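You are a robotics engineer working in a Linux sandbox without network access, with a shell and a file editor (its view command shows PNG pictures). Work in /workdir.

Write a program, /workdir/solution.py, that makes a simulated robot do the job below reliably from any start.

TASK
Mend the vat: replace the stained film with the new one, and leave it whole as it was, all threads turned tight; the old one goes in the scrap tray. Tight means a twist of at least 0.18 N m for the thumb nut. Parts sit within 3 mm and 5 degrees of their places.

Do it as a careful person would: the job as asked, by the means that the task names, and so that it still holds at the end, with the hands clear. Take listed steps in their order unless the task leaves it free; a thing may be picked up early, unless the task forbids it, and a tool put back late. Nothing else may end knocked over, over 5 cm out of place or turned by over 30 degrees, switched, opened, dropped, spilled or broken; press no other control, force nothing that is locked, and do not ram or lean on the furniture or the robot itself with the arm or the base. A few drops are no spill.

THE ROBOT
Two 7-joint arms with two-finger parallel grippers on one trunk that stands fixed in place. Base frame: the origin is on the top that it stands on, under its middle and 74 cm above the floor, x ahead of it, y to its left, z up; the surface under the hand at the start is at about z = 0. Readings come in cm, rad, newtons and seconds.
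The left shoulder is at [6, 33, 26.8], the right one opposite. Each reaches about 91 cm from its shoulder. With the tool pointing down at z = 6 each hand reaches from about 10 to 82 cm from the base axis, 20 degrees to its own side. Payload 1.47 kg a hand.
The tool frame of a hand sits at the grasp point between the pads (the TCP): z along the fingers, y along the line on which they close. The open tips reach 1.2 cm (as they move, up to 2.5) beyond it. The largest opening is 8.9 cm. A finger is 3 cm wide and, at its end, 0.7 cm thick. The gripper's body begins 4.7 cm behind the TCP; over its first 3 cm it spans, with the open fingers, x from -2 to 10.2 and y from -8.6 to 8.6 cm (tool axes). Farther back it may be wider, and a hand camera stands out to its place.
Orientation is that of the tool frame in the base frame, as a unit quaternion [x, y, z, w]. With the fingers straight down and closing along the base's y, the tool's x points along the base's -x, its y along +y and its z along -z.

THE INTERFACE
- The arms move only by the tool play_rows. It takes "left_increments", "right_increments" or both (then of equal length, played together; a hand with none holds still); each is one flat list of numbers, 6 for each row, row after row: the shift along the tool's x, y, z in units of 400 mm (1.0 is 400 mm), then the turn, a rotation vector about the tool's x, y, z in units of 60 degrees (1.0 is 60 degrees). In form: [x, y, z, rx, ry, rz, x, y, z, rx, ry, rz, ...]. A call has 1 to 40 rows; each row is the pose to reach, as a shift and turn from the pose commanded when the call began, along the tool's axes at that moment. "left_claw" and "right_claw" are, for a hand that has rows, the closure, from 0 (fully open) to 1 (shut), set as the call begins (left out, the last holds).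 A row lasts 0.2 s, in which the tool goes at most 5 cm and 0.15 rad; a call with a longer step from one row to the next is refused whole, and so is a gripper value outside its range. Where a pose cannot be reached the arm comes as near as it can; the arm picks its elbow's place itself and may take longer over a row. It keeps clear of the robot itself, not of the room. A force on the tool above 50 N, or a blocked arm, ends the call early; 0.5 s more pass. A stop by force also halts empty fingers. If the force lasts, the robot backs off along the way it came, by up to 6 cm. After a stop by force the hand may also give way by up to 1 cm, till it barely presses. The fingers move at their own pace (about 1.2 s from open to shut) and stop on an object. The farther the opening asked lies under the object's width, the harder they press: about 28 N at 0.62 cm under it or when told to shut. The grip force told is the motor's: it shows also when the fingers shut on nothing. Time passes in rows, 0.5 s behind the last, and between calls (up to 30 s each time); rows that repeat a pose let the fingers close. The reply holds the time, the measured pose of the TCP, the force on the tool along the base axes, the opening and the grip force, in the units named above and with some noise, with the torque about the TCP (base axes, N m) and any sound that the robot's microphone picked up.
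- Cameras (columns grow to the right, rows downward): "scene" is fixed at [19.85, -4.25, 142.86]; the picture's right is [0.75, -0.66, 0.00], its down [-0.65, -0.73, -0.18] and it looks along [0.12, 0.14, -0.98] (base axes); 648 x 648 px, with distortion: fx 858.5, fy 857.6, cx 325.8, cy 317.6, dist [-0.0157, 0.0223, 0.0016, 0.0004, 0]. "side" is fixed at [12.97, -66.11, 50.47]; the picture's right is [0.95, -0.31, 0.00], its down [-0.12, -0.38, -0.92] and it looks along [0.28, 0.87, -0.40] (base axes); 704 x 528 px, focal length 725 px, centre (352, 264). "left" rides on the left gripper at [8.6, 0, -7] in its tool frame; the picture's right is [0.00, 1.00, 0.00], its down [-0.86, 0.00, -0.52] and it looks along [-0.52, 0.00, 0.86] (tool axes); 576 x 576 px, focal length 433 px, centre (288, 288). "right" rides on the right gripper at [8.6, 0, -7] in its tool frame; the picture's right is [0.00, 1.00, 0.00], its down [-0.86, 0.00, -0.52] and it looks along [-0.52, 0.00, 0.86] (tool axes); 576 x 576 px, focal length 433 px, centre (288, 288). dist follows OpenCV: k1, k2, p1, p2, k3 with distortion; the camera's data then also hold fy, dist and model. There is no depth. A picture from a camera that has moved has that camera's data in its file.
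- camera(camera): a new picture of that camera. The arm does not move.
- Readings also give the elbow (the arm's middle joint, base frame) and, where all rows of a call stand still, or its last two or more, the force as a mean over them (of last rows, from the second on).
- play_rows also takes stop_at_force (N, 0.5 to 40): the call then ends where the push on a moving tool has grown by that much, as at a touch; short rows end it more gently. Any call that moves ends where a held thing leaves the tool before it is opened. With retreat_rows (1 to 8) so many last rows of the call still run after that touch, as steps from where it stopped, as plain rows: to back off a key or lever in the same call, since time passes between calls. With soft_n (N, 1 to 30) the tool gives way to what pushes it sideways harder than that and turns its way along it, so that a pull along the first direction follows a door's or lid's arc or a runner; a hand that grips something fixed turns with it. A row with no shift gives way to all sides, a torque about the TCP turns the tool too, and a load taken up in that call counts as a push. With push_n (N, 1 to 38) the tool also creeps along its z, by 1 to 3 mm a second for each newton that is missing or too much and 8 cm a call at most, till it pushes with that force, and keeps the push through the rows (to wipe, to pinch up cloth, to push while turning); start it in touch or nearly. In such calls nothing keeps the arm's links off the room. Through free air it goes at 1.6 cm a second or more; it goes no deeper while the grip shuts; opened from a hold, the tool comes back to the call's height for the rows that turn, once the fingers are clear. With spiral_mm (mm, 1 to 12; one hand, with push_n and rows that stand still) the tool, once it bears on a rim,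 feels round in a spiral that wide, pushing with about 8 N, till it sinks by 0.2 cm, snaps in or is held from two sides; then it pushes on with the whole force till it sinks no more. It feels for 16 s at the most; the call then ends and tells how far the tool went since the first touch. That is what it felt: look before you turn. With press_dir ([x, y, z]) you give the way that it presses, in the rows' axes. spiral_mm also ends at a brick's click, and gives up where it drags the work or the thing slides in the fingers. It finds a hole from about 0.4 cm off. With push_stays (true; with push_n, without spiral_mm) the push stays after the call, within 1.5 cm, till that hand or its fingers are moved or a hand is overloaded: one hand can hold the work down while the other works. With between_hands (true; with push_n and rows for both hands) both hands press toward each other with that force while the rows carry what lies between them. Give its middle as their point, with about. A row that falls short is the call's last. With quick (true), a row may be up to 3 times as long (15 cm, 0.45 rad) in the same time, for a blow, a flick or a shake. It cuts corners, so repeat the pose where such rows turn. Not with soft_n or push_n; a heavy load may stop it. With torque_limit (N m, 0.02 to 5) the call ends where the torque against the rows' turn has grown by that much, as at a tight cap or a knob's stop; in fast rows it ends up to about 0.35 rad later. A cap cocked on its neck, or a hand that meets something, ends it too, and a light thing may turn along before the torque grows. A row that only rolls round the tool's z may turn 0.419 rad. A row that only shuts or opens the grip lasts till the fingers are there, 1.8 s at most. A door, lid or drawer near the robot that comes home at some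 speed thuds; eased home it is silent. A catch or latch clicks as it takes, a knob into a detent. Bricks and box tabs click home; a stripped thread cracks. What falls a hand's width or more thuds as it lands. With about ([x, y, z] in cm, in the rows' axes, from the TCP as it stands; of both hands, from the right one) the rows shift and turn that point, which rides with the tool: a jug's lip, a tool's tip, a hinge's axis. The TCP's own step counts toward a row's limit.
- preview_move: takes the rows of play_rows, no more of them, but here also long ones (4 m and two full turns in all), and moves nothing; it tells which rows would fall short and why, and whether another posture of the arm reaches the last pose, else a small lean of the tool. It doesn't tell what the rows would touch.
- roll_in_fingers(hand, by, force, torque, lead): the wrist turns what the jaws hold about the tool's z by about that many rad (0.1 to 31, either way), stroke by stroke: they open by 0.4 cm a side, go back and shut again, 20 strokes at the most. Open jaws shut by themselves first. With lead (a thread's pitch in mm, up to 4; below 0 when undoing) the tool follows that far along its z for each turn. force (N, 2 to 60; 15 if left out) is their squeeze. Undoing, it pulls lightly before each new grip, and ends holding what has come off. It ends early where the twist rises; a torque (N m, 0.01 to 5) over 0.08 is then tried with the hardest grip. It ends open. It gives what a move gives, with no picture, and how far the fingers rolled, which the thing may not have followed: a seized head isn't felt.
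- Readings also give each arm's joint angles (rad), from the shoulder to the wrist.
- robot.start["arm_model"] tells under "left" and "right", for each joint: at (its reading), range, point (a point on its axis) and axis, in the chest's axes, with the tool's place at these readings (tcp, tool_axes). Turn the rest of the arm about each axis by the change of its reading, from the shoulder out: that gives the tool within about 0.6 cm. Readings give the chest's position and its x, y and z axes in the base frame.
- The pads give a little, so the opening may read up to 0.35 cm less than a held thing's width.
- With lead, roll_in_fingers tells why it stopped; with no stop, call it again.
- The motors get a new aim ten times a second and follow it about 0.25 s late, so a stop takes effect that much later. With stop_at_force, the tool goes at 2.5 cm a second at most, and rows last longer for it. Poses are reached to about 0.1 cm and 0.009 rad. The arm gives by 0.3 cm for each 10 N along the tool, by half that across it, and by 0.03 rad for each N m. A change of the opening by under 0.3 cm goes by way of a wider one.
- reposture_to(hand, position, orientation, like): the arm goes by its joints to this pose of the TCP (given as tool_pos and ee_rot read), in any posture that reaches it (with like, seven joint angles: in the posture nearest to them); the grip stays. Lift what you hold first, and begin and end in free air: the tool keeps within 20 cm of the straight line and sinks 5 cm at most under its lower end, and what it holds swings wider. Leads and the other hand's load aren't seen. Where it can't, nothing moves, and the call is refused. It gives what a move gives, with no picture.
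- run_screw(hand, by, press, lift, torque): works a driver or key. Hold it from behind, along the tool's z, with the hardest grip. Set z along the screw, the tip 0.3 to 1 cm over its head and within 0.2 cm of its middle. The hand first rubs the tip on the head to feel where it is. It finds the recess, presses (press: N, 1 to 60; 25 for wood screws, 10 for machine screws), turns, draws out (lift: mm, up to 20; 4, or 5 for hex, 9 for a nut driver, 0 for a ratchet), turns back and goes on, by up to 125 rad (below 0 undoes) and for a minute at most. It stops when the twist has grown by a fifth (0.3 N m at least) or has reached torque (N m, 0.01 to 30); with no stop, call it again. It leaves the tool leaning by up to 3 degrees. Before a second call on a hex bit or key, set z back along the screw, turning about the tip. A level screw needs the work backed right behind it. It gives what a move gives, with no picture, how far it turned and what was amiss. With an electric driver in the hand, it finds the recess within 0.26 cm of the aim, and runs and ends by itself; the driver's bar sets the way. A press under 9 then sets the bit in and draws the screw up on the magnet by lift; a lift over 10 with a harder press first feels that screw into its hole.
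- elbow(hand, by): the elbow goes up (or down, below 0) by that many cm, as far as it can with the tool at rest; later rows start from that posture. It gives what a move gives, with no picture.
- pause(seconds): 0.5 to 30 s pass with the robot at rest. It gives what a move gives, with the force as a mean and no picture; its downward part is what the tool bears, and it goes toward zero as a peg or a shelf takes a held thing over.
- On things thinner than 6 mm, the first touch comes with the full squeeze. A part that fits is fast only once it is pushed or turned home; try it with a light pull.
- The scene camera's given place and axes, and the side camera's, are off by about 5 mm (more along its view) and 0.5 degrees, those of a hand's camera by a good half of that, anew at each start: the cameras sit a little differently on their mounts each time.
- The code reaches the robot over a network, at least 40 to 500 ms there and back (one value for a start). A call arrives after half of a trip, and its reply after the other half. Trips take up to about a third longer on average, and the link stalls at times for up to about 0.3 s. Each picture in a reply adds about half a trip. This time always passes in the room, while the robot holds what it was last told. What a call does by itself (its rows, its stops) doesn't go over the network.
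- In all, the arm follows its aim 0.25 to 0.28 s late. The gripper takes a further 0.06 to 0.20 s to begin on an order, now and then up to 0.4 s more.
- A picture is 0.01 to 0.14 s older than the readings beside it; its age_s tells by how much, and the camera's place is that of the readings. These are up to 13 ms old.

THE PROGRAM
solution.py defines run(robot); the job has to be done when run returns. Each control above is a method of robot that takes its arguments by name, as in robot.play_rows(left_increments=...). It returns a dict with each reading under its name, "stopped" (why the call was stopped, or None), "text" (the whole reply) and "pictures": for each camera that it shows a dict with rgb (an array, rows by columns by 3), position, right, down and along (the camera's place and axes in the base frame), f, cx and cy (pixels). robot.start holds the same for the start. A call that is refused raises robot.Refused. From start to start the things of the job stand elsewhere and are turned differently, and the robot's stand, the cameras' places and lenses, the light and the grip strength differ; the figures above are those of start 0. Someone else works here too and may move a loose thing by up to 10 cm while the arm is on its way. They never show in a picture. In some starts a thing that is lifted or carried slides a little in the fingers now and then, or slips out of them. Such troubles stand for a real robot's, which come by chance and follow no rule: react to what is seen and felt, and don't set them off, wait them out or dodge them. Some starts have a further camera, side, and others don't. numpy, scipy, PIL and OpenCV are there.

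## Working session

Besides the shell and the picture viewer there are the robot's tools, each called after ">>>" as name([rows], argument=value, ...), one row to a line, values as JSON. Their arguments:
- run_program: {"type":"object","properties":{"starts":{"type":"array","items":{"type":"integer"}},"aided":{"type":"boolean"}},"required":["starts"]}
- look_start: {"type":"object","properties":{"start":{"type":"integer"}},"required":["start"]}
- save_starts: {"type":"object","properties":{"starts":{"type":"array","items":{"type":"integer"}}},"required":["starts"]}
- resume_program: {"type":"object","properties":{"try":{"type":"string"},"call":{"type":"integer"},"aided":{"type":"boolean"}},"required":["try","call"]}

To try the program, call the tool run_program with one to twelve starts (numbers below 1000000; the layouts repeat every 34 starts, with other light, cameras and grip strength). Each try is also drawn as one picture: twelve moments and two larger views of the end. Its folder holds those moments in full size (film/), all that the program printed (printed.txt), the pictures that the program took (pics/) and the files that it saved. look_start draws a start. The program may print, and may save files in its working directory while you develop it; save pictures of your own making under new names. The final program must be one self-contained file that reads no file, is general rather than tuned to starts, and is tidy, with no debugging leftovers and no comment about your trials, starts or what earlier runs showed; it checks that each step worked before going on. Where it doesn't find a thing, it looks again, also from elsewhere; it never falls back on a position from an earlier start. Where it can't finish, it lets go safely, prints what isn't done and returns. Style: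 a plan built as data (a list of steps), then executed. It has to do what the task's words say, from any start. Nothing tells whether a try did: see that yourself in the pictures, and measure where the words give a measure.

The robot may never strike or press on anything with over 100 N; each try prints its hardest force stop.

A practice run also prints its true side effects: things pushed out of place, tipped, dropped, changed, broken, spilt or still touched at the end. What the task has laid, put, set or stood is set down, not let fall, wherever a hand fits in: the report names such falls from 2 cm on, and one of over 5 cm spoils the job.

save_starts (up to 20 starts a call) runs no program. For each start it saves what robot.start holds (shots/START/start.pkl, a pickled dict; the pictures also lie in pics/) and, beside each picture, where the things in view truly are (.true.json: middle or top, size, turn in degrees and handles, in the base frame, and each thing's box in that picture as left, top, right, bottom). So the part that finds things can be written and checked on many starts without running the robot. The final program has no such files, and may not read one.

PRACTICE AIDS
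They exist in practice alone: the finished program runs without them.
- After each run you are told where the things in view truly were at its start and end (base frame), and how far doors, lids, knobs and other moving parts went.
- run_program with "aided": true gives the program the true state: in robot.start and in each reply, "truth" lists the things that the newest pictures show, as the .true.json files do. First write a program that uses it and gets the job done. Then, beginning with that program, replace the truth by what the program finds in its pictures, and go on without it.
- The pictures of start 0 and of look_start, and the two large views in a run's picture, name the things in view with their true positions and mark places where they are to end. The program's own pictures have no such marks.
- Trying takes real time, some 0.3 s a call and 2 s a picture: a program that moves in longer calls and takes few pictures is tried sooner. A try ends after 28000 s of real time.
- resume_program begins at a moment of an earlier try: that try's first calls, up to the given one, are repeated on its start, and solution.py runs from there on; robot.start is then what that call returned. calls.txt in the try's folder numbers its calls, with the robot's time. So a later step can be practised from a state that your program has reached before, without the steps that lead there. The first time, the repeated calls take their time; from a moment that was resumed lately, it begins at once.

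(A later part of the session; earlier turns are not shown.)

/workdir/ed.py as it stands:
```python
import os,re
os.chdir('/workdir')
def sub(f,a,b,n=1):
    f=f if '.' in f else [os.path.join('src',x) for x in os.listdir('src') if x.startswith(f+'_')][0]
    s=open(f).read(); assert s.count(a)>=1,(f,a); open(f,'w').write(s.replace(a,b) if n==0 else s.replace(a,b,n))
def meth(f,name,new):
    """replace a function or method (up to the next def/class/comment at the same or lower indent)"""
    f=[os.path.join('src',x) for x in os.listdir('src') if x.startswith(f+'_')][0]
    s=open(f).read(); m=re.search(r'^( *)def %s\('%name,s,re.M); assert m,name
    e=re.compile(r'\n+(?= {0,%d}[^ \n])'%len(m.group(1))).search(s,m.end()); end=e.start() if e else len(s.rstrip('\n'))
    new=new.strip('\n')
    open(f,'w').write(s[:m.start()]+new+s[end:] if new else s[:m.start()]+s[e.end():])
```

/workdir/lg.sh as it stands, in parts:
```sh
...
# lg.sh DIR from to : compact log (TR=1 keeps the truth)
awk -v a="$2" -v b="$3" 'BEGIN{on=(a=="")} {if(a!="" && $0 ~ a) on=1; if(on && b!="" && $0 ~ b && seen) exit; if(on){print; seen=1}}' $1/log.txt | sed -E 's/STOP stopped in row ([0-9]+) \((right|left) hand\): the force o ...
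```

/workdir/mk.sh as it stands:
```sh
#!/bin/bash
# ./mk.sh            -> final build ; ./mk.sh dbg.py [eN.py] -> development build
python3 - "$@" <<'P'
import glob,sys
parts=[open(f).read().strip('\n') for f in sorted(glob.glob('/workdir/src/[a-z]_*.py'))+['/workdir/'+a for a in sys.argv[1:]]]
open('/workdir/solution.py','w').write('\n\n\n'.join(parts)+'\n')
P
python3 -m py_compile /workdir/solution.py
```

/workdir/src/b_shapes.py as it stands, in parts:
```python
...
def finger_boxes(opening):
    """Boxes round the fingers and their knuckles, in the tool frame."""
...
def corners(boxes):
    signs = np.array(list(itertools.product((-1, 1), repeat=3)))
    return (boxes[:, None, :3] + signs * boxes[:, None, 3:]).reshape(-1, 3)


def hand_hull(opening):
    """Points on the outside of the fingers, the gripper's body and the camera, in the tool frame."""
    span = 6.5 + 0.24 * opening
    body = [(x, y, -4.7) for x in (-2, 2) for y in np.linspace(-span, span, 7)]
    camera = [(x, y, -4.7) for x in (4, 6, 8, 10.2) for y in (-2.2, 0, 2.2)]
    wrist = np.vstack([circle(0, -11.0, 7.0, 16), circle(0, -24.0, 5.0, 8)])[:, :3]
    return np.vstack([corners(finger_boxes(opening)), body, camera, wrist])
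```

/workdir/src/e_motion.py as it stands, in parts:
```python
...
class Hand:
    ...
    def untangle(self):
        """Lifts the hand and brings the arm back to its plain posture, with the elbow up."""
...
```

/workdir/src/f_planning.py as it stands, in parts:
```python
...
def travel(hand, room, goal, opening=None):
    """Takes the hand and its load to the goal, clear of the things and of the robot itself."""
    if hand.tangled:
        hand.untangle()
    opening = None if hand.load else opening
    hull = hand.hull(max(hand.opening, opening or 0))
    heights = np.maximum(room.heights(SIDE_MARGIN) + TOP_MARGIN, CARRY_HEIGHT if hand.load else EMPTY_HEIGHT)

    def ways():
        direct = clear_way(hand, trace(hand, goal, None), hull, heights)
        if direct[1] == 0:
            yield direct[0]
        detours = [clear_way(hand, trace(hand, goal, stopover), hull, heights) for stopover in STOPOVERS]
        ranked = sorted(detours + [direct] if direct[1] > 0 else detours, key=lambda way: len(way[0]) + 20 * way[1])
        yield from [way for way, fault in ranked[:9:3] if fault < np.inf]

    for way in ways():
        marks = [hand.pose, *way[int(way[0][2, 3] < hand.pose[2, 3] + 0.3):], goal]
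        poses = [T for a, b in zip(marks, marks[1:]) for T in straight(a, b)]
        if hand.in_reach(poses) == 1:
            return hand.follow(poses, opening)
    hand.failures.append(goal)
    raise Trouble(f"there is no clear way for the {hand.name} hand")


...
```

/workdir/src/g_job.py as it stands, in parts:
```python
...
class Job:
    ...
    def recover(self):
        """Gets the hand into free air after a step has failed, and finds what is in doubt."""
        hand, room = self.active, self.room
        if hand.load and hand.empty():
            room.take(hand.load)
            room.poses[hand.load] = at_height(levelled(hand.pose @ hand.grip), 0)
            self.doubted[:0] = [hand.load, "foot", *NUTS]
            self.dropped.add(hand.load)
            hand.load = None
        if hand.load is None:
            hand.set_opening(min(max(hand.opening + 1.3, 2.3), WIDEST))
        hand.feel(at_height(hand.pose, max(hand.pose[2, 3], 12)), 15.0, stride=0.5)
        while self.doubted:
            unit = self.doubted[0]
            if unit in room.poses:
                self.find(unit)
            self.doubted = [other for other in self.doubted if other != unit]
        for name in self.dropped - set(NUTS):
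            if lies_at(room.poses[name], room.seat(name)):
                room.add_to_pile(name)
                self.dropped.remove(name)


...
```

```bash
cd /workdir && for s in 1 12 9 3; do echo == $s; grep -E "^STEP|TROUBLE|stand up|preview| repo" runs/028_start$s/log.txt | sed -E 's/ F \[.*op / op /' | cut -c1-200 | head -60; done | head -150
```

```text
== 1
STEP look over the table
STEP unt
      41.9 r repo0 position=[37.55156161062322, -11.847111995315121, 30.0] p [37.59, -11.86, 30.01] psi 33.83 tilt 0.2 op 0.44/0 J [0.6, 0.0, 0.0, -0.0]  
STEP make room round the vat
STEP take off the first nut
STEP take off the second nut
STEP drop
STEP stand
stand up <14.54 7.98 0.68 y-25.3 t75.4> [99.048, 41.87, 89.514, inf] 128 35
stand up <15.92 5.33 0.68 y67.8 t75.4> [7.889, 40.285, 131.019, inf] 128 31
STEP drop
     427.7 r repo0 position=[37.169664575155885, -11.288385948996122, 30.0] p [37.2, -11.3, 30.05] psi 34.80 tilt 0.1 op 8.87/0 J [0.6, 0.0, 0.0, -0.0]  
STEP stand
STEP drop
STEP stand
stand up <41.02 7.20 1.87 y99.7 t92.8> [inf, 105.477, 151.011, inf] 112 21
stand up <33.37 -3.05 0.68 y23.7 t75.4> [6.713, 41.927, 84.002, inf] 128 25
     559.8 l repo0 position=[34.06206900307208, 7.378304587810682, 30.0] p [34.03, 7.39, 30.01] psi -42.45 tilt 0.1 op 3.96/0 J [0.8, -0.0, -0.0, 0.0]  
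STEP drop
STEP stand
stand up <39.62 -15.72 0.68 y-166.3 t75.4> [10.91, 45.868, 92.1, inf] 128 17
STEP screw on the first nut
     678.0 l repo0 position=[43.73723137272763, 28.61432591549973, 30.0] p [43.71, 28.63, 30.02] psi -6.77 tilt 0.3 op 2.70/27 J [0.1, 0.0, -0.0, 0.0]  
STEP screw on the second nut
STEP tighten the second nut
STEP tighten the first nut
== 12
STEP look over the table
STEP unt
      42.3 r repo0 position=[37.80420292274459, -12.208842852467779, 30.0] p [37.8, -12.24, 30.01] psi 33.24 tilt 0.1 op 0.60/0 J [0.6, 0.0, 0.0, -0.0]  
STEP make room round the vat
STEP take off the first nut
STEP take off the second nut
STEP drop
STEP stand
stand up <40.10 -5.14 1.47 y166.8 t92.8> [inf, 41.816, 81.07, inf] 112 34
stand up <41.89 -26.64 0.68 y67.8 t75.4> [6.415, 41.063, 83.619, inf] 112 34
STEP drop
STEP stand
stand up <43.51 2.61 3.50 y106.5 t180.0> [inf, inf, 84.654, 201.393] 96 29
preview right hand would fall short: row 10, 11 (row 10: joint 1 at its end (1 is at the shoulder); short by 1.1 cm and 0.087 rad; another posture of the arm reaches the last pose)
preview right hand would fall short: row 11, 12 (row 11: joint 1 at its end (1 is at the shoulder); short by 0.4 cm and 0.087 rad; another posture of the arm reaches the last pose)
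TROUBLE the second nut has moved
stand up <29.24 2.36 0.68 y-21.1 t75.4> [6.764, 41.43, 84.284, inf] 96 28
     453.4 r repo0 position=[26.715779546078004, -1.139692902463647, 30.0] p [26.75, -1.17, 30.03] psi 56.82 tilt 0.3 op 8.87/0 J [1.0, 0.0, 0.0, -0.0]  
TROUBLE the right hand met something on its way down
stand up <41.89 -44.08 13.60 y-47.7 t50.3> [inf, 40.214, inf, inf] 96 16
TROUBLE the second nut is not where it was
stand up <11.46 1.99 0.68 y66.4 t75.4> [6.35, 43.737, inf, inf] 96 21
STEP drop
STEP stand
stand up <41.05 -8.44 3.50 y174.0 t180.0> [inf, inf, 85.937, 200.187] 112 27
TROUBLE the first nut has moved
stand up <45.80 -34.72 1.47 y-66.3 t92.8> [inf, 45.516, 84.406, inf] 112 20
stand up <19.68 -56.89 0.68 y-157.9 t75.4> [7.118, 41.762, 83.852, inf] 112 27
STEP drop
preview right hand would fall short: row 9 (row 9: joint 1, 3, 4 at its end (1 is at the shoulder); short by 4.4 cm and 0.209 rad; another posture of the arm reaches the last pose)
STEP stand
stand up <41.19 2.02 0.68 y-108.5 t75.4> [47.724, 41.926, 83.936, inf] 96 19
     755.9 r repo0 position=[33.69039682525062, -6.976772293241947, 30.0] p [33.68, -6.99, 30.05] psi 43.18 tilt 0.1 op 2.64/24 J [0.8, -0.0, -0.0, 0.0]  
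stand up <14.30 10.03 0.68 y-20.6 t75.4> [7.208, 41.817, 83.97, inf] 96 23
STEP screw on the first nut
STEP screw on the second nut
STEP tighten the second nut
STEP tighten the first nut
== 9
STEP look over the table
STEP unt
      40.0 r repo0 position=[37.65938217515023, -11.998804018716527, 30.0] p [37.65, -12.0, 29.94] psi 33.61 tilt 0.1 op 0.52/0 J [0.6, -0.0, -0.0, 0.0]  
STEP make room round the vat
STEP take off the first nut
STEP take off the second nut
STEP drop
STEP stand
STEP drop
STEP stand
stand up <40.04 -7.07 0.68 y90.0 t75.4> [6.639, 41.35, 83.426, inf] 128 26
STEP drop
STEP stand
stand up <21.92 10.28 0.68 y-80.7 t75.4> [180.735, 41.739, 83.939, inf] 128 21
     423.4 r repo0 position=[26.521487622989312, -1.0241025772999315, 30.0] p [26.45, -1.04, 29.96] psi 57.39 tilt 0.3 op 2.65/24 J [1.0, 0.0, 0.0, -0.0]  
stand up <41.09 4.56 0.68 y-67.6 t75.4> [8.441, 42.413, 84.567, inf] 128 20
STEP drop
STEP stand
stand up <35.97 -4.86 0.68 y-73.0 t75.4> [55.906, 42.398, 84.538, inf] 128 30
stand up <40.80 2.49 0.68 y-67.6 t75.4> [8.17, 42.412, 84.565, inf] 128 28
     541.6 r repo0 position=[34.342589979717225, -7.699196822194786, 30.0] p [34.33, -7.69, 29.99] psi 41.73 tilt 0.2 op 2.65/26 J [0.7, 0.0, 0.0, -0.0]  
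STEP screw on the first nut
STEP screw on the second nut
STEP tighten the second nut
STEP tighten the first nut
== 3
STEP look over the table
STEP unt
      45.1 r repo0 position=[37.66512477957216, -12.017466322558061, 30.0] p [37.69, -12.07, 29.93] psi 33.35 tilt 0.0 op 0.53/0 J [0.6, -0.0, 0.0, 0.0]  
STEP make room round the vat
STEP take off the first nut
STEP take off the second nut
STEP drop
STEP stand
stand up <37.73 -35.42 3.50 y52.5 t180.0> [inf, inf, 84.702, 203.52] 128 25
TROUBLE the right hand met something on its way down
stand up <37.42 -35.54 3.50 y-127.5 t180.0> [inf, inf, 106.641, 225.442] 128 20
TROUBLE the first nut has moved
stand up <41.13 -27.77 0.68 y83.7 t75.4> [12.674, 41.398, 83.485, inf] 112 20
preview right hand would fall short: row 13 (row 13: joint 4 at its end (1 is at the shoulder); short by 0.8 cm and 0.052 rad; another posture of the arm reaches the last pose)
preview right hand would fall short: row 12, 13, 14, 15 (row 12: joint 2, 4 at its end (1 is at the shoulder); short by 2.7 cm and 0.262 rad; another posture of the arm reaches the last pose)
preview right hand would fall short: row 14, 15, 16, 17, 18, 19 (row 14: joint 2, 4 at its end (1 is at the shoulder); short by 0.3 cm and 0.052 rad; another posture of the arm reaches the last pose)
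TROUBLE there is no clear way for the right hand
stand up <41.21 -27.58 9.74 y83.3 t75.4> [1.441, 41.329, inf, inf] 112 14
STEP drop
STEP stand
stand up <42.06 -15.51 1.47 y74.4 t92.8> [inf, 43.329, 82.372, inf] 112 16
stand up <33.02 -29.47 0.68 y-90.2 t75.4> [8.831, 43.161, 85.854, inf] 96 14
STEP drop
STEP stand
stand up <21.54 -8.44 3.50 y28.5 t180.0> [inf, inf, 83.907, 200.22] 112 22
TROUBLE the first nut has moved
stand up <30.68 -26.98 0.68 y-89.3 t75.4> [7.256, 41.987, 84.957, inf] 112 23
STEP drop
STEP stand
stand up <22.29 0.43 3.50 y24.0 t180.0> [inf, inf, 103.559, 200.86] 96 14
TROUBLE the second nut has moved
stand up <34.39 -36.52 0.68 y82.4 t75.4> [13.888, 50.833, 93.452, inf] 112 16
TROUBLE the second nut has moved
stand up <34.70 -37.04 1.47 y-91.0 t92.8> [inf, 51.413, 91.385, inf] 112 16
stand up <36.93 -26.61 0.68 y-89.5 t75.4> [11.161, 43.051, 85.735, inf] 96 10
STEP screw on the first nut
STEP screw on the second nut
STEP tighten the second nut
STEP tighten the first nut
```

```bash
cd /workdir && awk '/stand up <29.24 2.36/{on=1} on{print} /stand up <11.46/{exit}' runs/028_start12/log.txt | sed -E 's/STOP stopped in row ([0-9]+).*/TOUCH r\1/; s/vat foot[^;]*;//; s/(seal|wall|foot|stained|tray) [^;]*;?//g; s/^ +//; s/, /,/g' | cut -c1-200; echo; awk '/stand up <37.73 -35.42/{on=1} on{print} /TROUBLE/{if(on)exit}' runs/028_start3/log.txt | sed -E 's/STOP stopped in row ([0-9]+).*/TOUCH r\1/; s/(seal|wall|foot|stained|tray) [^;]*;?//g; s/^ +//; s/, /,/g' | cut -c1-200
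```

```text
stand up <29.24 2.36 0.68 y-21.1 t75.4> [6.764,41.43,84.284,inf] 96 28
449.9 r play1  p [28.44,1.51,28.03] psi 56.62 tilt 25.9 F [-1.0,0.1,-0.5] T [-0.01,0.03,-0.02] op 8.87/0 J [2.9,-2.2,1.1,-0.8]  
453.4 r repo0 position=[26.715779546078004,-1.139692902463647,30.0] p [26.75,-1.17,30.03] psi 56.82 tilt 0.3 F [-0.3,0.1,0.0] T [-0.03,0.01,0.0] op 8.87/0 J [1.0,0.0,0.0,-0.0]  
457.1 r play14 claw=0.55 p [36.89,-0.61,10.82] psi -20.95 tilt 29.7 F [-0.7,-0.1,-0.6] T [0.0,-0.01,0.01] op 4.02/0 J [0.7,-0.1,0.5,0.7]  
[pic 41 right]  new 39.5 -41.1 0.0 y-4;   nut 14.3 -60.1 0.0 y9; nut 30.7 1.9 -0.6 y-109 t93;  
sight second nut <29.28 2.40 0.68 y-21.5 t75.4> m0.84 n108 c0.95
search <29.31 2.45 0.68 y-22.7 t75.4> m0.86 n107 c0.97
460.3 r play2  p [35.51,0.04,8.39] psi -21.44 tilt 29.7 F [-0.5,0.1,-0.4] T [0.01,0.0,0.02] op 4.02/0 J [0.7,-0.1,0.5,0.7]  
463.4 r play12 force=4.0 p [32.81,0.82,3.17] psi -21.45 tilt 29.8 F [0.3,1.3,-0.6] T [0.0,0.02,0.0] op 4.02/0 J [0.7,-0.0,0.6,0.6]  
464.5 r play2  p [32.81,1.03,3.07] psi -21.44 tilt 29.7 F [-0.1,0.6,-0.8] T [0.03,-0.01,-0.05] op 4.02/0 J [0.7,-0.0,0.6,0.6]  
466.1 r play1 claw=0.82 p [32.82,1.05,3.09] psi -21.39 tilt 29.7 F [0.7,-0.1,0.8] T [0.02,-0.01,0.02] op 2.66/25 J [0.7,-0.0,0.6,0.6]  
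467.6 r play4 force=9.0 p [32.87,1.26,4.7] psi -21.39 tilt 29.7 F [0.9,0.4,-0.5] T [0.0,-0.03,-0.01] op 2.66/25 J [0.7,-0.0,0.6,0.7]  
[pic 42 right]  new 39.5 -41.1 0.0 y-4;   nut 14.3 -60.1 0.0 y9; nut 30.8 2.1 1.0 y-109 t93;  
held second nut <29.72 2.50 2.54 y-20.7 t77.5> m0.81 n99 c0.97 (0.20 -0.00 -0.38 | -0.02 -2.16 0.00)
472.1 r play16  p [46.48,-26.89,7.69] psi -67.39 tilt 47.7 F [-0.8,0.3,-0.3] T [0.01,-0.04,0.01] op 2.66/25 J [0.8,-0.3,-1.0,2.5]  
[pic 43 right]  new 39.5 -41.1 0.0 y-4;   nut 14.3 -60.1 0.0 y9; nut 46.9 -28.0 2.9 y158 t16; 
held second nut <46.96 -28.09 4.04 y-67.4 t2.7> m0.86 n96 c0.99 (0.04 0.01 -0.14 | 0.02 -2.68 -0.00)
475.2 r play7 force=4.0 p [46.23,-26.63,4.38] psi -67.71 tilt 50.4 F [-0.2,-0.5,0.9] T [-0.04,-0.03,0.04] op 2.66/25 J [0.8,-0.3,-1.0,2.6] TOUCH r7
TROUBLE the right hand met something on its way down
479.2 r play16 force=15.0 p [46.39,-26.73,12.11] psi -67.68 tilt 50.3 F [0.5,-1.0,0.1] T [-0.01,0.02,-0.04] op 2.66/25 J [0.8,-0.3,-1.0,2.4]  
484.7 r play23  p [24.01,-3.67,16.87] psi 87.08 tilt 0.1 F [0.1,0.8,-0.3] T [0.03,-0.01,0.0] op 2.66/25 J [1.8,-0.8,-0.4,-0.2]  
485.8 r play2  p [24.0,-3.67,16.86] psi 87.08 tilt 0.2 F [0.3,-0.3,0.0] T [0.0,-0.01,0.0] op 2.66/25 J [1.8,-0.8,-0.4,-0.2]  
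[pic 44 right]  new 39.5 -41.1 0.0 y-4;   nut 14.3 -60.1 0.0 y9; nut 23.9 -4.8 11.8 y-28 t63;  
sight 
491.5 r play21  p [43.12,-45.43,17.02] psi -47.80 tilt 0.1 F [0.7,0.6,0.3] T [-0.02,0.02,0.02] op 2.66/26 J [0.8,-1.1,-0.4,0.9]  
[pic 45 right]  new 39.5 -41.1 0.0 y-4;   nut 14.3 -60.1 0.0 y9; nut 42.4 -44.6 11.9 y-163 t63; 
sight new film <39.46 -41.14 -0.00 y175.1 t0.0> m0.92 n370 c0.95
sweep second nut 17.24 right [-2.9,2.9]
stand up <41.89 -44.08 13.60 y-47.7 t50.3> [inf,40.214,inf,inf] 96 16
496.9 r play20  p [13.36,6.81,6.94] psi 67.41 tilt 25.0 F [-0.6,0.3,-0.9] T [-0.03,0.0,0.01] op 2.66/26 J [1.9,-0.6,0.3,-0.0]  
[pic 46 right]  new 39.5 -41.1 0.0 y-4;   nut 14.3 -60.1 0.0 y9; nut 12.6 4.8 3.1 y-25 t88;  
held second nut <12.19 3.93 4.75 y68.1 t75.4> m0.85 n96 c0.95 (-0.06 0.02 -0.12 | 0.02 0.01 0.00)
499.4 r play7 force=4.0 p [13.08,6.02,3.74] psi 67.34 tilt 24.8 F [0.5,0.0,-0.4] T [0.05,-0.02,0.01] op 2.66/25 J [1.9,-0.5,0.3,-0.1]  
501.3 r play15 force=2.0 p [13.04,5.95,3.23] psi 67.44 tilt 24.8 F [0.0,0.1,0.8] T [-0.01,0.02,0.0] op 2.66/26 J [1.9,-0.5,0.3,-0.1] TOUCH r6
502.6 r play1 claw=0.55 p [13.04,5.94,3.22] psi 67.44 tilt 24.8 F [0.0,-0.8,-0.2] T [0.01,0.01,0.03] op 4.04/0 J [1.9,-0.5,0.3,-0.1]  
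504.1 r play4  p [14.63,9.44,11.47] psi 67.44 tilt 24.8 F [-0.1,-0.7,0.9] T [-0.01,-0.02,0.03] op 4.04/0 J [1.8,-0.5,0.2,-0.0]  
[pic 47 right]  new 39.5 -41.1 0.0 y-4;   nut 14.3 -60.1 0.0 y9; nut 12.1 3.7 -1.1 y-37 t76;  
sight second nut <11.87 3.05 0.68 y66.8 t75.4> m0.49 n123 c0.83
search <13.43 7.03 -0.00 y0.0 t0.0> m0.42 n144 c0.67
TROUBLE the second nut is not where it was
506.7 r play1 claw=0.4 p [14.62,9.42,11.44] psi 67.44 tilt 24.8 F [-0.3,-0.3,-0.2] T [-0.03,0.02,0.03] op 5.37/0 J [1.8,-0.5,0.2,-0.0]  
507.8 r play2 force=15.0 p [14.68,9.5,12.04] psi 67.33 tilt 24.9 F [0.6,0.2,-0.8] T [0.0,0.01,0.0] op 5.37/0 J [1.8,-0.5,0.2,-0.0]  
510.4 r play8 claw=0.0 p [12.54,7.14,25.35] psi 81.12 tilt 14.2 F [-0.2,0.5,0.2] T [-0.01,0.02,-0.02] op 8.85/0 J [1.9,-0.5,-0.3,0.2]  
[pic 48 right]  new 39.5 -41.1 0.0 y-4;   nut 14.3 -60.1 0.0 y9; nut 12.1 3.7 -1.1 y-37 t76;  
sight second nut <11.85 3.59 0.68 y69.9 t75.4> m0.51 n151 c0.09
search <11.46 1.99 0.68 y66.4 t75.4> m0.91 n151 c0.91
sweep second nut 17.24 right [-2.9,2.9]
stand up <11.46 1.99 0.68 y66.4 t75.4> [6.35,43.737,inf,inf] 96 21

stand up <37.73 -35.42 3.50 y52.5 t180.0> [inf,inf,84.702,203.52] 128 25
374.6 r play10 claw=0.55 p [39.57,-32.87,11.82] psi 52.17 tilt 14.8 F [-0.1,-0.7,0.0] T [-0.03,0.01,0.01] op 3.99/0 J [-0.1,0.2,-0.2,-0.7]  
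[pic 25 right]  new 33.7 -43.0 0.0 y11;   nut 37.4 -35.6 0.0 y52 t180; nut 32.0 -31.9 0.0 y-71; 
sight first nut <37.41 -35.66 3.50 y-127.5 t180.0> m0.95 n161 c0.88
search <37.36 -35.65 3.50 y60.0 t180.0> m0.93 n161 c0.90
378.1 r play2  p [38.78,-33.94,8.76] psi 52.63 tilt 14.7 F [-0.8,0.6,0.0] T [0.01,0.0,0.03] op 3.99/0 J [-0.1,0.2,-0.2,-0.7]  
381.7 r play12 force=4.0 p [37.85,-35.21,3.32] psi 52.18 tilt 14.8 F [0.7,-0.2,1.6] T [0.02,0.01,0.01] op 3.99/0 J [-0.1,0.1,-0.3,-0.6] TOUCH r12
TROUBLE the right hand met something on its way down
```

```bash
cd /workdir && python3 - <<'P'
from ed import *
sub('f','''    if hand.tangled:
''','''    if hand.tangled and not hand.load:
''')
sub('g','''        while self.doubted:
''','''        if hand.tangled:
            hand.untangle()
        while self.doubted:
''')
sub('b','''    return np.vstack([corners(finger_boxes(opening)), body, camera, wrist])''','''    fingers = corners(finger_boxes(opening))
    return np.vstack([fingers, np.unique(fingers * (0, 1, 1), axis=0), body, camera, wrist])''')
P
./mk.sh dbg.py; cp -r src src_028
```

```text
(no output)
```

>>> run_program(starts=[102,103,104,105,106,107,108,109,110,111,112,113])

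```text
start 102: the program ran to its end; ended at 821 s after 494 calls; force stops 0; side effects: none; picture: runs/029_start102/film.png
truly, at the start (base frame, cm): vat foot middle [15.3, 13.7, 2.5], turned -59.0 degrees; new film middle [36.1, -1.7, 0.5], turned 18.0 degrees; seal frame middle [15.3, 13.7, 2.2], turned -59.0 degrees; vat wall middle [15.3, 13.7, 4.0], turned -59.0 degrees; thumb nut middle [10.7, 21.4, 5.3], turned -59.0 degrees; thumb nut middle [19.9, 5.9, 5.3], turned -59.0 degrees; stained film middle [15.3, 13.7, 1.4], turned -59.0 degrees; scrap tray top [34.6, 44.5, 0.4], turned 0.0 degrees; vat leaflet middle [62.1, 2.9, 13.3], turned -91.0 degrees; scrap tray middle [34.6, 44.5, 1.3], turned 0.0 degrees; radar scanner middle [39.4, -24.5, 0.8], turned -93.0 degrees; life raft middle [33.1, -25.5, 1.1], turned -92.0 degrees
truly, at the end (base frame, cm): vat foot middle [14.9, 13.8, 2.5], turned -59.0 degrees; new film middle [14.9, 13.8, 1.3], turned -59.0 degrees; seal frame middle [14.9, 13.8, 2.2], turned -59.0 degrees; vat wall middle [14.9, 13.8, 4.0], turned -59.0 degrees; thumb nut middle [10.2, 21.5, 5.3], turned 99.0 degrees; thumb nut middle [19.5, 6.1, 5.3], turned -173.0 degrees; stained film middle [34.4, 43.6, 0.9], turned 0.0 degrees; scrap tray top [34.6, 44.5, 0.4], turned 0.0 degrees; tug hull middle [30.1, -64.0, 3.7], turned -90.0 degrees; crane post middle [25.6, -39.5, 2.2], turned -101.0 degrees; scrap tray middle [34.6, 44.5, 1.3], turned 0.0 degrees; anchor windlass middle [33.1, -39.5, 1.2], turned -89.0 degrees; mast middle [39.6, -41.5, 2.6], turned -88.0 degrees; bollard middle [25.6, -32.5, 1.0], turned -102.0 degrees; smoke stack middle [33.1, -32.5, 2.0], turned -81.0 degrees; crane jib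 middle [39.7, -32.7, 1.2], turned -92.0 degrees
screw on the first nut: the fingers did not close on the first nut
The vat is mended.

start 103: the program ran to its end; ended at 815 s after 457 calls; force stops 0; side effects: none; picture: runs/029_start103/film.png
truly, at the start (base frame, cm): vat foot middle [22.7, -10.2, 2.5], turned -124.0 degrees; new film middle [29.3, -40.0, 0.5], turned -4.0 degrees; seal frame middle [22.7, -10.2, 2.2], turned -124.0 degrees; vat wall middle [22.7, -10.2, 4.0], turned -124.0 degrees; thumb nut middle [27.7, -2.7, 5.3], turned -124.0 degrees; thumb nut middle [17.6, -17.6, 5.3], turned -124.0 degrees; stained film middle [22.7, -10.2, 1.4], turned -124.0 degrees; scrap tray top [34.6, 14.5, 0.4], turned 0.0 degrees; vat leaflet middle [53.1, -24.5, 13.3], turned -95.0 degrees; scrap tray middle [34.6, 14.5, 1.3], turned 0.0 degrees; radar scanner middle [39.4, -54.5, 0.8], turned -93.0 degrees
truly, at the end (base frame, cm): vat foot middle [22.5, -10.0, 2.5], turned -124.0 degrees; new film middle [22.5, -10.0, 1.3], turned 56.0 degrees; seal frame middle [22.5, -10.0, 2.2], turned -124.0 degrees; vat wall middle [22.5, -10.0, 4.0], turned -124.0 degrees; thumb nut middle [27.5, -2.5, 5.3], turned -156.0 degrees; thumb nut middle [17.5, -17.4, 5.3], turned -132.0 degrees; stained film middle [34.5, 15.6, 0.9], turned -180.0 degrees; scrap tray top [34.6, 14.5, 0.4], turned 0.0 degrees; towing post middle [25.6, -55.5, 1.4], turned -86.0 degrees; life raft middle [33.1, -55.5, 1.1], turned -92.0 degrees; bollard middle [25.6, -62.5, 1.0], turned -102.0 degrees; smoke stack middle [33.1, -62.5, 2.0], turned -81.0 degrees; crane post middle [25.6, -69.5, 2.2], turned -101.0 degrees; radar scanner middle [39.4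, -54.5, 0.8], turned -93.0 degrees; anchor windlass middle [33.1, -69.5, 1.2], turned -89.0 degrees; crane jib middle [39.7, -62.7, 1.2], turned -92.0 degrees
screw on the second nut: the fingers did not close on the second nut
The vat is mended.

start 104: the program ran to its end; ended at 840 s after 511 calls; force stops 0; side effects: none; picture: runs/029_start104/film.png
truly, at the start (base frame, cm): vat foot middle [15.9, -15.1, 2.5], turned -41.0 degrees; new film middle [34.4, -38.8, 0.5], turned 14.0 degrees; seal frame middle [15.9, -15.1, 2.2], turned -41.0 degrees; vat wall middle [15.9, -15.1, 4.0], turned -41.0 degrees; thumb nut middle [9.1, -9.1, 5.3], turned -41.0 degrees; thumb nut middle [22.7, -21.0, 5.3], turned -41.0 degrees; stained film middle [15.9, -15.1, 1.4], turned -41.0 degrees; scrap tray top [34.6, 14.5, 0.4], turned 0.0 degrees; vat leaflet middle [62.1, -5.9, 13.3], turned -94.0 degrees; radar scanner middle [39.4, -54.5, 0.8], turned -93.0 degrees; life raft middle [33.1, -55.5, 1.1], turned -92.0 degrees; deckhouse middle [47.1, -63.0, 1.7], turned -91.0 degrees; crane jib middle [39.7, -62.7, 1.2], turned -92.0 degrees; smoke stack middle [33.1, -62.5, 2.0], turned -81.0 degrees; towing post middle [25.6, -55.5, 1.4], turned -86.0 degrees; scrap tray middle [34.6, 14.5, 1.3], turned 0.0 degrees
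truly, at the end (base frame, cm): vat foot middle [15.8, -14.9, 2.5], turned -42.0 degrees; new film middle [15.8, -14.9, 1.3], turned -42.0 degrees; seal frame middle [15.8, -14.9, 2.2], turned -42.0 degrees; vat wall middle [15.7, -14.9, 4.0], turned -42.0 degrees; thumb nut middle [9.1, -8.8, 5.3], turned -32.0 degrees; thumb nut middle [22.5, -20.9, 5.3], turned 109.0 degrees; stained film middle [36.6, 12.8, 0.9], turned -180.0 degrees; scrap tray top [34.6, 14.6, 0.4], turned 0.0 degrees; vent cap middle [28.3, 52.0, 1.3], turned -90.0 degrees; battery pack middle [18.8, 52.0, 1.1], turned -101.0 degrees; towing post middle [25.6, -55.5, 1.4], turned -86.0 degrees; life raft middle [33.1, -55.5, 1.1], turned -92.0 degrees; bollard middle [25.6, -62.5, 1.0], turned -102.0 degrees; smoke stack middle [33.1, -62.5, 2.0], turned -81.0 degrees; crane post middle [25.6, -69.5, 2.2], turned -101.0 degrees; radar scanner middle [39.4, -54.5, 0.8], turned -93.0 degrees
lay the stained film in the scrap tray: the tray has moved
lay the stained film in the scrap tray: the stained film has left the fingers
lay the stained film in the scrap tray: the right hand met something on its way down
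The vat is mended.

start 105: the program ran to its end; ended at 808 s after 466 calls; force stops 0; side effects: none; picture: runs/029_start105/film.png
truly, at the start (base frame, cm): vat foot middle [20.8, -14.4, 2.5], turned -110.0 degrees; new film middle [33.7, -43.0, 0.5], turned 11.0 degrees; seal frame middle [20.8, -14.4, 2.2], turned -110.0 degrees; vat wall middle [20.8, -14.4, 4.0], turned -110.0 degrees; thumb nut middle [23.8, -6.0, 5.3], turned -110.0 degrees; thumb nut middle [17.7, -22.9, 5.3], turned -110.0 degrees; stained film middle [20.8, -14.4, 1.4], turned -110.0 degrees; scrap tray top [34.6, 9.5, 0.4], turned 0.0 degrees; radar scanner middle [39.4, -59.5, 0.8], turned -93.0 degrees; vat leaflet middle [56.8, -21.7, 13.3], turned -92.0 degrees; scrap tray middle [34.6, 9.5, 1.3], turned 0.0 degrees; life raft middle [33.1, -60.5, 1.1], turned -92.0 degrees; deckhouse middle [47.1, -68.0, 1.7], turned -91.0 degrees; crane jib middle [39.7, -67.7, 1.2], turned -92.0 degrees; smoke stack middle [33.1, -67.5, 2.0], turned -81.0 degrees; tug leaflet middle [63.0, -77.0, 13.3], turned -90.0 degrees
truly, at the end (base frame, cm): vat foot middle [21.0, -14.0, 2.5], turned -110.0 degrees; new film middle [20.9, -14.1, 1.3], turned 70.0 degrees; seal frame middle [20.9, -14.1, 2.2], turned -110.0 degrees; vat wall middle [21.0, -14.1, 4.0], turned -110.0 degrees; thumb nut middle [24.0, -5.6, 5.3], turned 147.0 degrees; thumb nut middle [17.9, -22.5, 5.3], turned -95.0 degrees; stained film middle [34.5, 10.4, 0.9], turned 180.0 degrees; scrap tray top [34.6, 9.5, 0.4], turned 0.0 degrees; towing post middle [25.6, -60.5, 1.4], turned -86.0 degrees; life raft middle [33.1, -60.5, 1.1], turned -92.0 degrees; bollard middle [25.6, -67.5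, 1.0], turned -102.0 degrees; smoke stack middle [33.1, -67.5, 2.0], turned -81.0 degrees; filter chassis middle [26.8, 68.0, 1.1], turned -90.0 degrees; radar scanner middle [39.4, -59.5, 0.8], turned -93.0 degrees; crane jib middle [39.7, -67.7, 1.2], turned -92.0 degrees; anchor windlass middle [33.1, -74.5, 1.2], turned -89.0 degrees
put on the seal: the seal sticks on the studs
The vat is mended.

start 106: the program ran to its end; ended at 837 s after 460 calls; force stops 1, the hardest at 50 N; side effects: none; picture: runs/029_start106/film.png
truly, at the start (base frame, cm): vat foot middle [21.2, -10.2, 2.5], turned -113.0 degrees; new film middle [29.8, -30.2, 0.5], turned 10.0 degrees; seal frame middle [21.2, -10.2, 2.2], turned -113.0 degrees; vat wall middle [21.2, -10.2, 4.0], turned -113.0 degrees; thumb nut middle [24.7, -1.9, 5.3], turned -113.0 degrees; thumb nut middle [17.6, -18.5, 5.3], turned -113.0 degrees; stained film middle [21.2, -10.2, 1.4], turned -113.0 degrees; scrap tray top [24.6, 14.5, 0.4], turned 0.0 degrees; vat leaflet middle [53.3, -17.2, 13.3], turned -88.0 degrees; scrap tray middle [24.6, 14.5, 1.3], turned 0.0 degrees; radar scanner middle [29.4, -54.5, 0.8], turned -93.0 degrees
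truly, at the end (base frame, cm): vat foot middle [15.5, -7.4, 2.5], turned -98.0 degrees; new film middle [15.5, -7.4, 1.4], turned 82.0 degrees; seal frame middle [15.6, -7.4, 2.3], turned -98.0 degrees; vat wall middle [15.6, -7.4, 4.0], turned -98.0 degrees; thumb nut middle [16.8, 1.5, 5.3], turned 66.0 degrees; thumb nut middle [34.0, -11.1, 1.8], turned 166.0 degrees; stained film middle [24.6, 15.6, 0.9], turned -180.0 degrees; scrap tray top [24.6, 14.5, 0.4], turned 0.0 degrees; life raft middle [23.1, -55.5, 1.1], turned -92.0 degrees; towing post middle [15.6, -55.5, 1.4], turned -86.0 degrees; smoke stack middle [23.1, -62.5, 2.0], turned -81.0 degrees; radar scanner middle [29.4, -54.5, 0.8], turned -93.0 degrees; bollard middle [15.6, -62.5, 1.0], turned -102.0 degrees; crane jib middle [29.7, -62.7, 1.2], turned -92.0 degrees; anchor windlass middle [23.1, -69.5, 1.2], turned -89.0 degrees; deckhouse middle [37.1, -63.0, 1.7], turned -91.0 degrees
take off the second nut: the right hand met something on its way down
take off the second nut: the right hand did not arrive: stopped in row 5 (right hand): the held thing left the tool; the commanded pose is now the measured one
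put on the new film: the right hand met something on its way down
put on the new film: the foot has moved
screw on the second nut: no hand can turn the second nut
screw on the second nut: no hand can turn the second nut
screw on the second nut: no hand can turn the second nut
screw on the second nut: no hand can turn the second nut
screw on the second nut: no hand can turn the second nut
screw on the second nut: no hand can turn the second nut
screw on the second nut: no hand can turn the second nut
screw on the second nut: no hand can turn the second nut
Not done: screw on the second nut; tighten the second nut; tighten the first nut; put the vat back in its place; look at the stained film again; see that the stained film is in the tray; look over the mended vat; take the hands away

start 107: the program ran to its end; ended at 851 s after 460 calls; force stops 0; side effects: none; picture: runs/029_start107/film.png
truly, at the start (base frame, cm): vat foot middle [31.8, 1.9, 2.5], turned -110.0 degrees; new film middle [21.8, -18.9, 0.5], turned -14.0 degrees; seal frame middle [31.8, 1.9, 2.2], turned -110.0 degrees; vat wall middle [31.8, 1.9, 4.0], turned -110.0 degrees; thumb nut middle [34.9, 10.4, 5.3], turned -110.0 degrees; thumb nut middle [28.8, -6.5, 5.3], turned -110.0 degrees; stained film middle [31.8, 1.9, 1.4], turned -110.0 degrees; scrap tray top [34.6, 24.5, 0.4], turned 0.0 degrees; vat leaflet middle [58.8, -8.5, 13.3], turned -86.0 degrees; scrap tray middle [34.6, 24.5, 1.3], turned 0.0 degrees; radar scanner middle [39.4, -44.5, 0.8], turned -93.0 degrees
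truly, at the end (base frame, cm): vat foot middle [31.6, 2.1, 2.5], turned -109.0 degrees; new film middle [31.7, 2.1, 1.3], turned 70.0 degrees; seal frame middle [31.6, 2.1, 2.2], turned -110.0 degrees; vat wall middle [31.7, 2.1, 4.0], turned -110.0 degrees; thumb nut middle [34.6, 10.6, 5.3], turned -116.0 degrees; thumb nut middle [28.6, -6.4, 5.3], turned 124.0 degrees; stained film middle [34.3, 25.4, 0.9], turned -180.0 degrees; scrap tray top [34.6, 24.5, 0.4], turned 0.0 degrees; crane post middle [25.6, -59.5, 2.2], turned -101.0 degrees; bollard middle [25.6, -52.5, 1.0], turned -102.0 degrees; towing post middle [25.6, -45.5, 1.4], turned -86.0 degrees; smoke stack middle [33.1, -52.5, 2.0], turned -81.0 degrees; life raft middle [33.1, -45.5, 1.1], turned -92.0 degrees; crane jib middle [39.7, -52.7, 1.2], turned -92.0 degrees; radar scanner middle [39.4, -44.5, 0.8], turned -93.0 degrees; deckhouse middle [47.1, -53.0, 1.7], turned -91.0 degrees
put on the new film: the right hand met something on its way down
The vat is mended.

start 108: the program ran to its end; ended at 947 s after 512 calls; force stops 0; side effects: none; picture: runs/029_start108/film.png
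truly, at the start (base frame, cm): vat foot middle [16.1, -6.0, 2.5], turned -73.0 degrees; new film middle [38.6, -31.4, 0.5], turned 11.0 degrees; seal frame middle [16.1, -6.0, 2.2], turned -73.0 degrees; vat wall middle [16.1, -6.0, 4.0], turned -73.0 degrees; thumb nut middle [13.5, 2.6, 5.3], turned -73.0 degrees; thumb nut middle [18.8, -14.6, 5.3], turned -73.0 degrees; stained film middle [16.1, -6.0, 1.4], turned -73.0 degrees; scrap tray top [34.6, 19.5, 0.4], turned 0.0 degrees; vat leaflet middle [62.1, -10.6, 13.3], turned -90.0 degrees; scrap tray middle [34.6, 19.5, 1.3], turned 0.0 degrees; radar scanner middle [39.4, -49.5, 0.8], turned -93.0 degrees; life raft middle [33.1, -50.5, 1.1], turned -92.0 degrees
truly, at the end (base frame, cm): vat foot middle [16.0, -5.9, 2.5], turned -73.0 degrees; new film middle [16.0, -5.9, 1.3], turned -73.0 degrees; seal frame middle [15.9, -5.8, 2.2], turned -73.0 degrees; vat wall middle [16.0, -5.9, 4.0], turned -73.0 degrees; thumb nut middle [13.3, 2.7, 5.3], turned -38.0 degrees; thumb nut middle [18.6, -14.5, 5.3], turned 87.0 degrees; stained film middle [34.5, 18.5, 0.9], turned 0.0 degrees; scrap tray top [34.6, 19.5, 0.4], turned 0.0 degrees; towing post middle [25.6, -50.5, 1.4], turned -86.0 degrees; vent cap middle [28.3, 57.0, 1.3], turned -90.0 degrees; battery pack middle [18.8, 57.0, 1.1], turned -101.0 degrees; bollard middle [25.6, -57.5, 1.0], turned -102.0 degrees; smoke stack middle [33.1, -57.5, 2.0], turned -81.0 degrees; life raft middle [33.1, -50.5, 1.1], turned -92.0 degrees; charcoal cartridge middle [36.8, 63.0, 2.9], turned -90.0 degrees; radar scanner middle [39.4, -49.5, 0.8], turned -93.0 degrees
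screw on the second nut: the right hand did not arrive: stopped in row 10 (right hand): the held thing left the tool; the commanded pose is now the measured one
The vat is mended.

start 109: the program ran to its end; ended at 871 s after 434 calls; force stops 0; side effects: none; picture: runs/029_start109/film.png
truly, at the start (base frame, cm): vat foot middle [21.2, -7.4, 2.5], turned -83.0 degrees; new film middle [24.0, -36.9, 0.5], turned 9.0 degrees; seal frame middle [21.2, -7.4, 2.2], turned -83.0 degrees; vat wall middle [21.2, -7.4, 4.0], turned -83.0 degrees; thumb nut middle [20.0, 1.5, 5.3], turned -83.0 degrees; thumb nut middle [22.3, -16.3, 5.3], turned -83.0 degrees; stained film middle [21.2, -7.4, 1.4], turned -83.0 degrees; scrap tray top [34.6, 14.5, 0.4], turned 0.0 degrees; vat leaflet middle [58.3, -19.2, 13.3], turned -80.0 degrees; scrap tray middle [34.6, 14.5, 1.3], turned 0.0 degrees; radar scanner middle [39.4, -54.5, 0.8], turned -93.0 degrees
truly, at the end (base frame, cm): vat foot middle [21.4, -7.2, 2.5], turned -82.0 degrees; new film middle [21.3, -7.2, 1.3], turned 98.0 degrees; seal frame middle [21.4, -7.2, 2.2], turned -82.0 degrees; vat wall middle [21.4, -7.2, 4.0], turned -82.0 degrees; thumb nut middle [20.1, 1.7, 5.3], turned 32.0 degrees; thumb nut middle [22.6, -16.1, 5.3], turned -65.0 degrees; stained film middle [34.9, 15.6, 0.9], turned -180.0 degrees; scrap tray top [34.6, 14.5, 0.4], turned 0.0 degrees; battery pack middle [18.8, 52.0, 1.1], turned -101.0 degrees; vent cap middle [28.3, 52.0, 1.3], turned -90.0 degrees; towing post middle [25.6, -55.5, 1.4], turned -86.0 degrees; life raft middle [33.1, -55.5, 1.1], turned -92.0 degrees; bollard middle [25.6, -62.5, 1.0], turned -102.0 degrees; charcoal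 cartridge middle [36.8, 58.0, 2.9], turned -90.0 degrees; smoke stack middle [33.1, -62.5, 2.0], turned -81.0 degrees; crane post middle [25.6, -69.5, 2.2], turned -101.0 degrees
The vat is mended.

start 110: the program ran to its end; ended at 967 s after 460 calls; force stops 0; side effects: none; picture: runs/029_start110/film.png
truly, at the start (base frame, cm): vat foot middle [26.0, -16.6, 2.5], turned -125.0 degrees; new film middle [22.4, -42.1, 0.5], turned 10.0 degrees; seal frame middle [26.0, -16.6, 2.2], turned -125.0 degrees; vat wall middle [26.0, -16.6, 4.0], turned -125.0 degrees; thumb nut middle [31.1, -9.2, 5.3], turned -125.0 degrees; thumb nut middle [20.9, -24.0, 5.3], turned -125.0 degrees; stained film middle [26.0, -16.6, 1.4], turned -125.0 degrees; scrap tray top [24.6, 14.5, 0.4], turned 0.0 degrees; vat leaflet middle [50.4, -12.6, 13.3], turned -93.0 degrees; scrap tray middle [24.6, 14.5, 1.3], turned 0.0 degrees; radar scanner middle [29.4, -54.5, 0.8], turned -93.0 degrees; life raft middle [23.1, -55.5, 1.1], turned -92.0 degrees; deckhouse middle [37.1, -63.0, 1.7], turned -91.0 degrees; crane jib middle [29.7, -62.7, 1.2], turned -92.0 degrees
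truly, at the end (base frame, cm): vat foot middle [22.5, -19.3, 2.5], turned -56.0 degrees; new film middle [22.5, -19.3, 1.4], turned 124.0 degrees; seal frame middle [22.4, -19.2, 2.3], turned -56.0 degrees; vat wall middle [26.6, 31.1, 1.3], turned -179.0 degrees; thumb nut middle [31.9, -1.0, 1.8], turned -166.0 degrees; thumb nut middle [33.9, -26.0, 1.8], turned -140.0 degrees; stained film middle [24.1, 12.3, 0.9], turned 0.0 degrees; scrap tray top [24.4, 13.4, 0.4], turned -1.0 degrees; charcoal cartridge middle [26.8, 58.0, 2.9], turned -90.0 degrees; vent cap middle [18.3, 52.0, 1.3], turned -90.0 degrees; life raft middle [23.1, -55.5, 1.1], turned -92.0 degrees; towing post middle [15.6, -55.5, 1.4], turned -86.0 degrees; smoke stack middle [23.1, -62.5, 2.0], turned -81.0 degrees; radar scanner middle [29.4, -54.5, 0.8], turned -93.0 degrees; bollard middle [15.6, -62.5, 1.0], turned -102.0 degrees; crane jib middle [29.7, -62.7, 1.2], turned -92.0 degrees
put on the wall: the foot is not where it was
put on the wall: the wall sticks on the studs
put on the wall: the wall sticks on the studs
put on the wall: the wall sticks on the studs
put on the wall: the foot is not where it was
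put on the wall: the right hand met something on its way down
put on the wall: the foot is not where it was
put on the wall: the foot is not where it was
letting go: the right hand met something on its way down
Not done: put on the wall; screw on the first nut; screw on the second nut; tighten the second nut; tighten the first nut; put the vat back in its place; look at the stained film again; see that the stained film is in the tray; look over the mended vat; take the hands away

start 111: the program ran to its end; ended at 702 s after 429 calls; force stops 0; side effects: none; picture: runs/029_start111/film.png
truly, at the start (base frame, cm): vat foot middle [18.9, -10.9, 2.5], turned -78.0 degrees; new film middle [31.8, -22.1, 0.5], turned 29.0 degrees; seal frame middle [18.9, -10.9, 2.2], turned -78.0 degrees; vat wall middle [18.9, -10.9, 4.0], turned -78.0 degrees; thumb nut middle [17.0, -2.1, 5.3], turned -78.0 degrees; thumb nut middle [20.8, -19.7, 5.3], turned -78.0 degrees; stained film middle [18.9, -10.9, 1.4], turned -78.0 degrees; scrap tray top [34.6, 24.5, 0.4], turned 0.0 degrees; vat leaflet middle [59.7, -8.7, 13.3], turned -88.0 degrees; scrap tray middle [34.6, 24.5, 1.3], turned 0.0 degrees; radar scanner middle [39.4, -44.5, 0.8], turned -93.0 degrees; life raft middle [33.1, -45.5, 1.1], turned -92.0 degrees; towing post middle [25.6, -45.5, 1.4], turned -86.0 degrees; deckhouse middle [47.1, -53.0, 1.7], turned -91.0 degrees
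truly, at the end (base frame, cm): vat foot middle [19.0, -10.8, 2.5], turned -77.0 degrees; new film middle [19.0, -10.9, 1.3], turned 103.0 degrees; seal frame middle [19.1, -10.9, 2.2], turned -77.0 degrees; vat wall middle [19.1, -10.9, 4.0], turned -78.0 degrees; thumb nut middle [17.1, -2.0, 5.3], turned -16.0 degrees; thumb nut middle [21.0, -19.6, 5.3], turned 64.0 degrees; stained film middle [34.7, 25.6, 0.9], turned -179.0 degrees; scrap tray top [34.6, 24.5, 0.4], turned 0.0 degrees; crane post middle [25.6, -59.5, 2.2], turned -101.0 degrees; bollard middle [25.6, -52.5, 1.0], turned -102.0 degrees; towing post middle [25.6, -45.5, 1.4], turned -86.0 degrees; smoke stack middle [33.1, -52.5, 2.0], turned -81.0 degrees; vent cap middle [28.3, 62.0, 1.3], turned -90.0 degrees; battery pack middle [18.8, 62.0, 1.1], turned -101.0 degrees; life raft middle [33.1, -45.5, 1.1], turned -92.0 degrees; crane jib middle [39.7, -52.7, 1.2], turned -92.0 degrees
The vat is mended.

start 112: the program ran to its end; ended at 822 s after 462 calls; force stops 0; side effects: none; picture: runs/029_start112/film.png
truly, at the start (base frame, cm): vat foot middle [22.0, -17.8, 2.5], turned -115.0 degrees; new film middle [34.0, -39.6, 0.5], turned 12.0 degrees; seal frame middle [22.0, -17.8, 2.2], turned -115.0 degrees; vat wall middle [22.0, -17.8, 4.0], turned -115.0 degrees; thumb nut middle [25.7, -9.6, 5.3], turned -115.0 degrees; thumb nut middle [18.2, -25.9, 5.3], turned -115.0 degrees; stained film middle [22.0, -17.8, 1.4], turned -115.0 degrees; scrap tray top [34.6, 14.5, 0.4], turned 0.0 degrees; vat leaflet middle [59.0, -21.5, 13.3], turned -91.0 degrees; radar scanner middle [39.4, -54.5, 0.8], turned -93.0 degrees; life raft middle [33.1, -55.5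, 1.1], turned -92.0 degrees; deckhouse middle [47.1, -63.0, 1.7], turned -91.0 degrees; scrap tray middle [34.6, 14.5, 1.3], turned 0.0 degrees; tug leaflet middle [63.0, -72.0, 13.3], turned -90.0 degrees
truly, at the end (base frame, cm): vat foot middle [22.4, -17.8, 2.5], turned -114.0 degrees; new film middle [22.4, -17.8, 1.3], turned 66.0 degrees; seal frame middle [22.4, -17.8, 2.2], turned -114.0 degrees; vat wall middle [22.4, -17.8, 4.0], turned -114.0 degrees; thumb nut middle [26.1, -9.6, 5.3], turned 175.0 degrees; thumb nut middle [18.7, -26.0, 5.3], turned 102.0 degrees; stained film middle [32.9, 15.5, 0.9], turned 180.0 degrees; scrap tray top [34.6, 14.5, 0.4], turned 0.0 degrees; towing post middle [25.6, -55.5, 1.4], turned -86.0 degrees; life raft middle [33.1, -55.5, 1.1], turned -92.0 degrees; bollard middle [25.6, -62.5, 1.0], turned -102.0 degrees; radar scanner middle [39.4, -54.5, 0.8], turned -93.0 degrees; deckhouse middle [47.1, -63.0, 1.7], turned -91.0 degrees
The vat is mended.

start 113: the program ran to its end; ended at 763 s after 428 calls; force stops 0; side effects: none; picture: runs/029_start113/film.png
truly, at the start (base frame, cm): vat foot middle [21.3, -6.9, 2.5], turned -143.0 degrees; new film middle [24.9, -34.5, 0.5], turned -1.0 degrees; seal frame middle [21.3, -6.9, 2.2], turned -143.0 degrees; vat wall middle [21.3, -6.9, 4.0], turned -143.0 degrees; thumb nut middle [28.4, -1.5, 5.3], turned -143.0 degrees; thumb nut middle [14.1, -12.4, 5.3], turned -143.0 degrees; stained film middle [21.3, -6.9, 1.4], turned -143.0 degrees; scrap tray top [34.6, 14.5, 0.4], turned 0.0 degrees; scrap tray middle [34.6, 14.5, 1.3], turned 0.0 degrees; vat leaflet middle [57.5, -22.6, 13.3], turned -72.0 degrees; vent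 cap middle [28.3, 52.0, 1.3], turned -90.0 degrees; charcoal cartridge middle [36.8, 58.0, 2.9], turned -90.0 degrees
truly, at the end (base frame, cm): vat foot middle [21.4, -6.8, 2.5], turned -142.0 degrees; new film middle [21.3, -6.9, 1.3], turned 38.0 degrees; seal frame middle [21.4, -6.8, 2.2], turned -142.0 degrees; vat wall middle [21.4, -6.8, 4.0], turned -142.0 degrees; thumb nut middle [28.5, -1.4, 5.3], turned -176.0 degrees; thumb nut middle [14.2, -12.3, 5.3], turned -124.0 degrees; stained film middle [34.0, 15.5, 0.9], turned 180.0 degrees; scrap tray top [34.6, 14.5, 0.4], turned 0.0 degrees; towing post middle [25.6, -55.5, 1.4], turned -86.0 degrees; battery pack middle [18.8, 52.0, 1.1], turned -101.0 degrees; vent cap middle [28.3, 52.0, 1.3], turned -90.0 degrees; life raft middle [33.1, -55.5, 1.1], turned -92.0 degrees; bollard middle [25.6, -62.5, 1.0], turned -102.0 degrees; smoke stack middle [33.1, -62.5, 2.0], turned -81.0 degrees; charcoal cartridge middle [36.8, 58.0, 2.9], turned -90.0 degrees; radar scanner middle [39.4, -54.5, 0.8], turned -93.0 degrees
The vat is mended.
```

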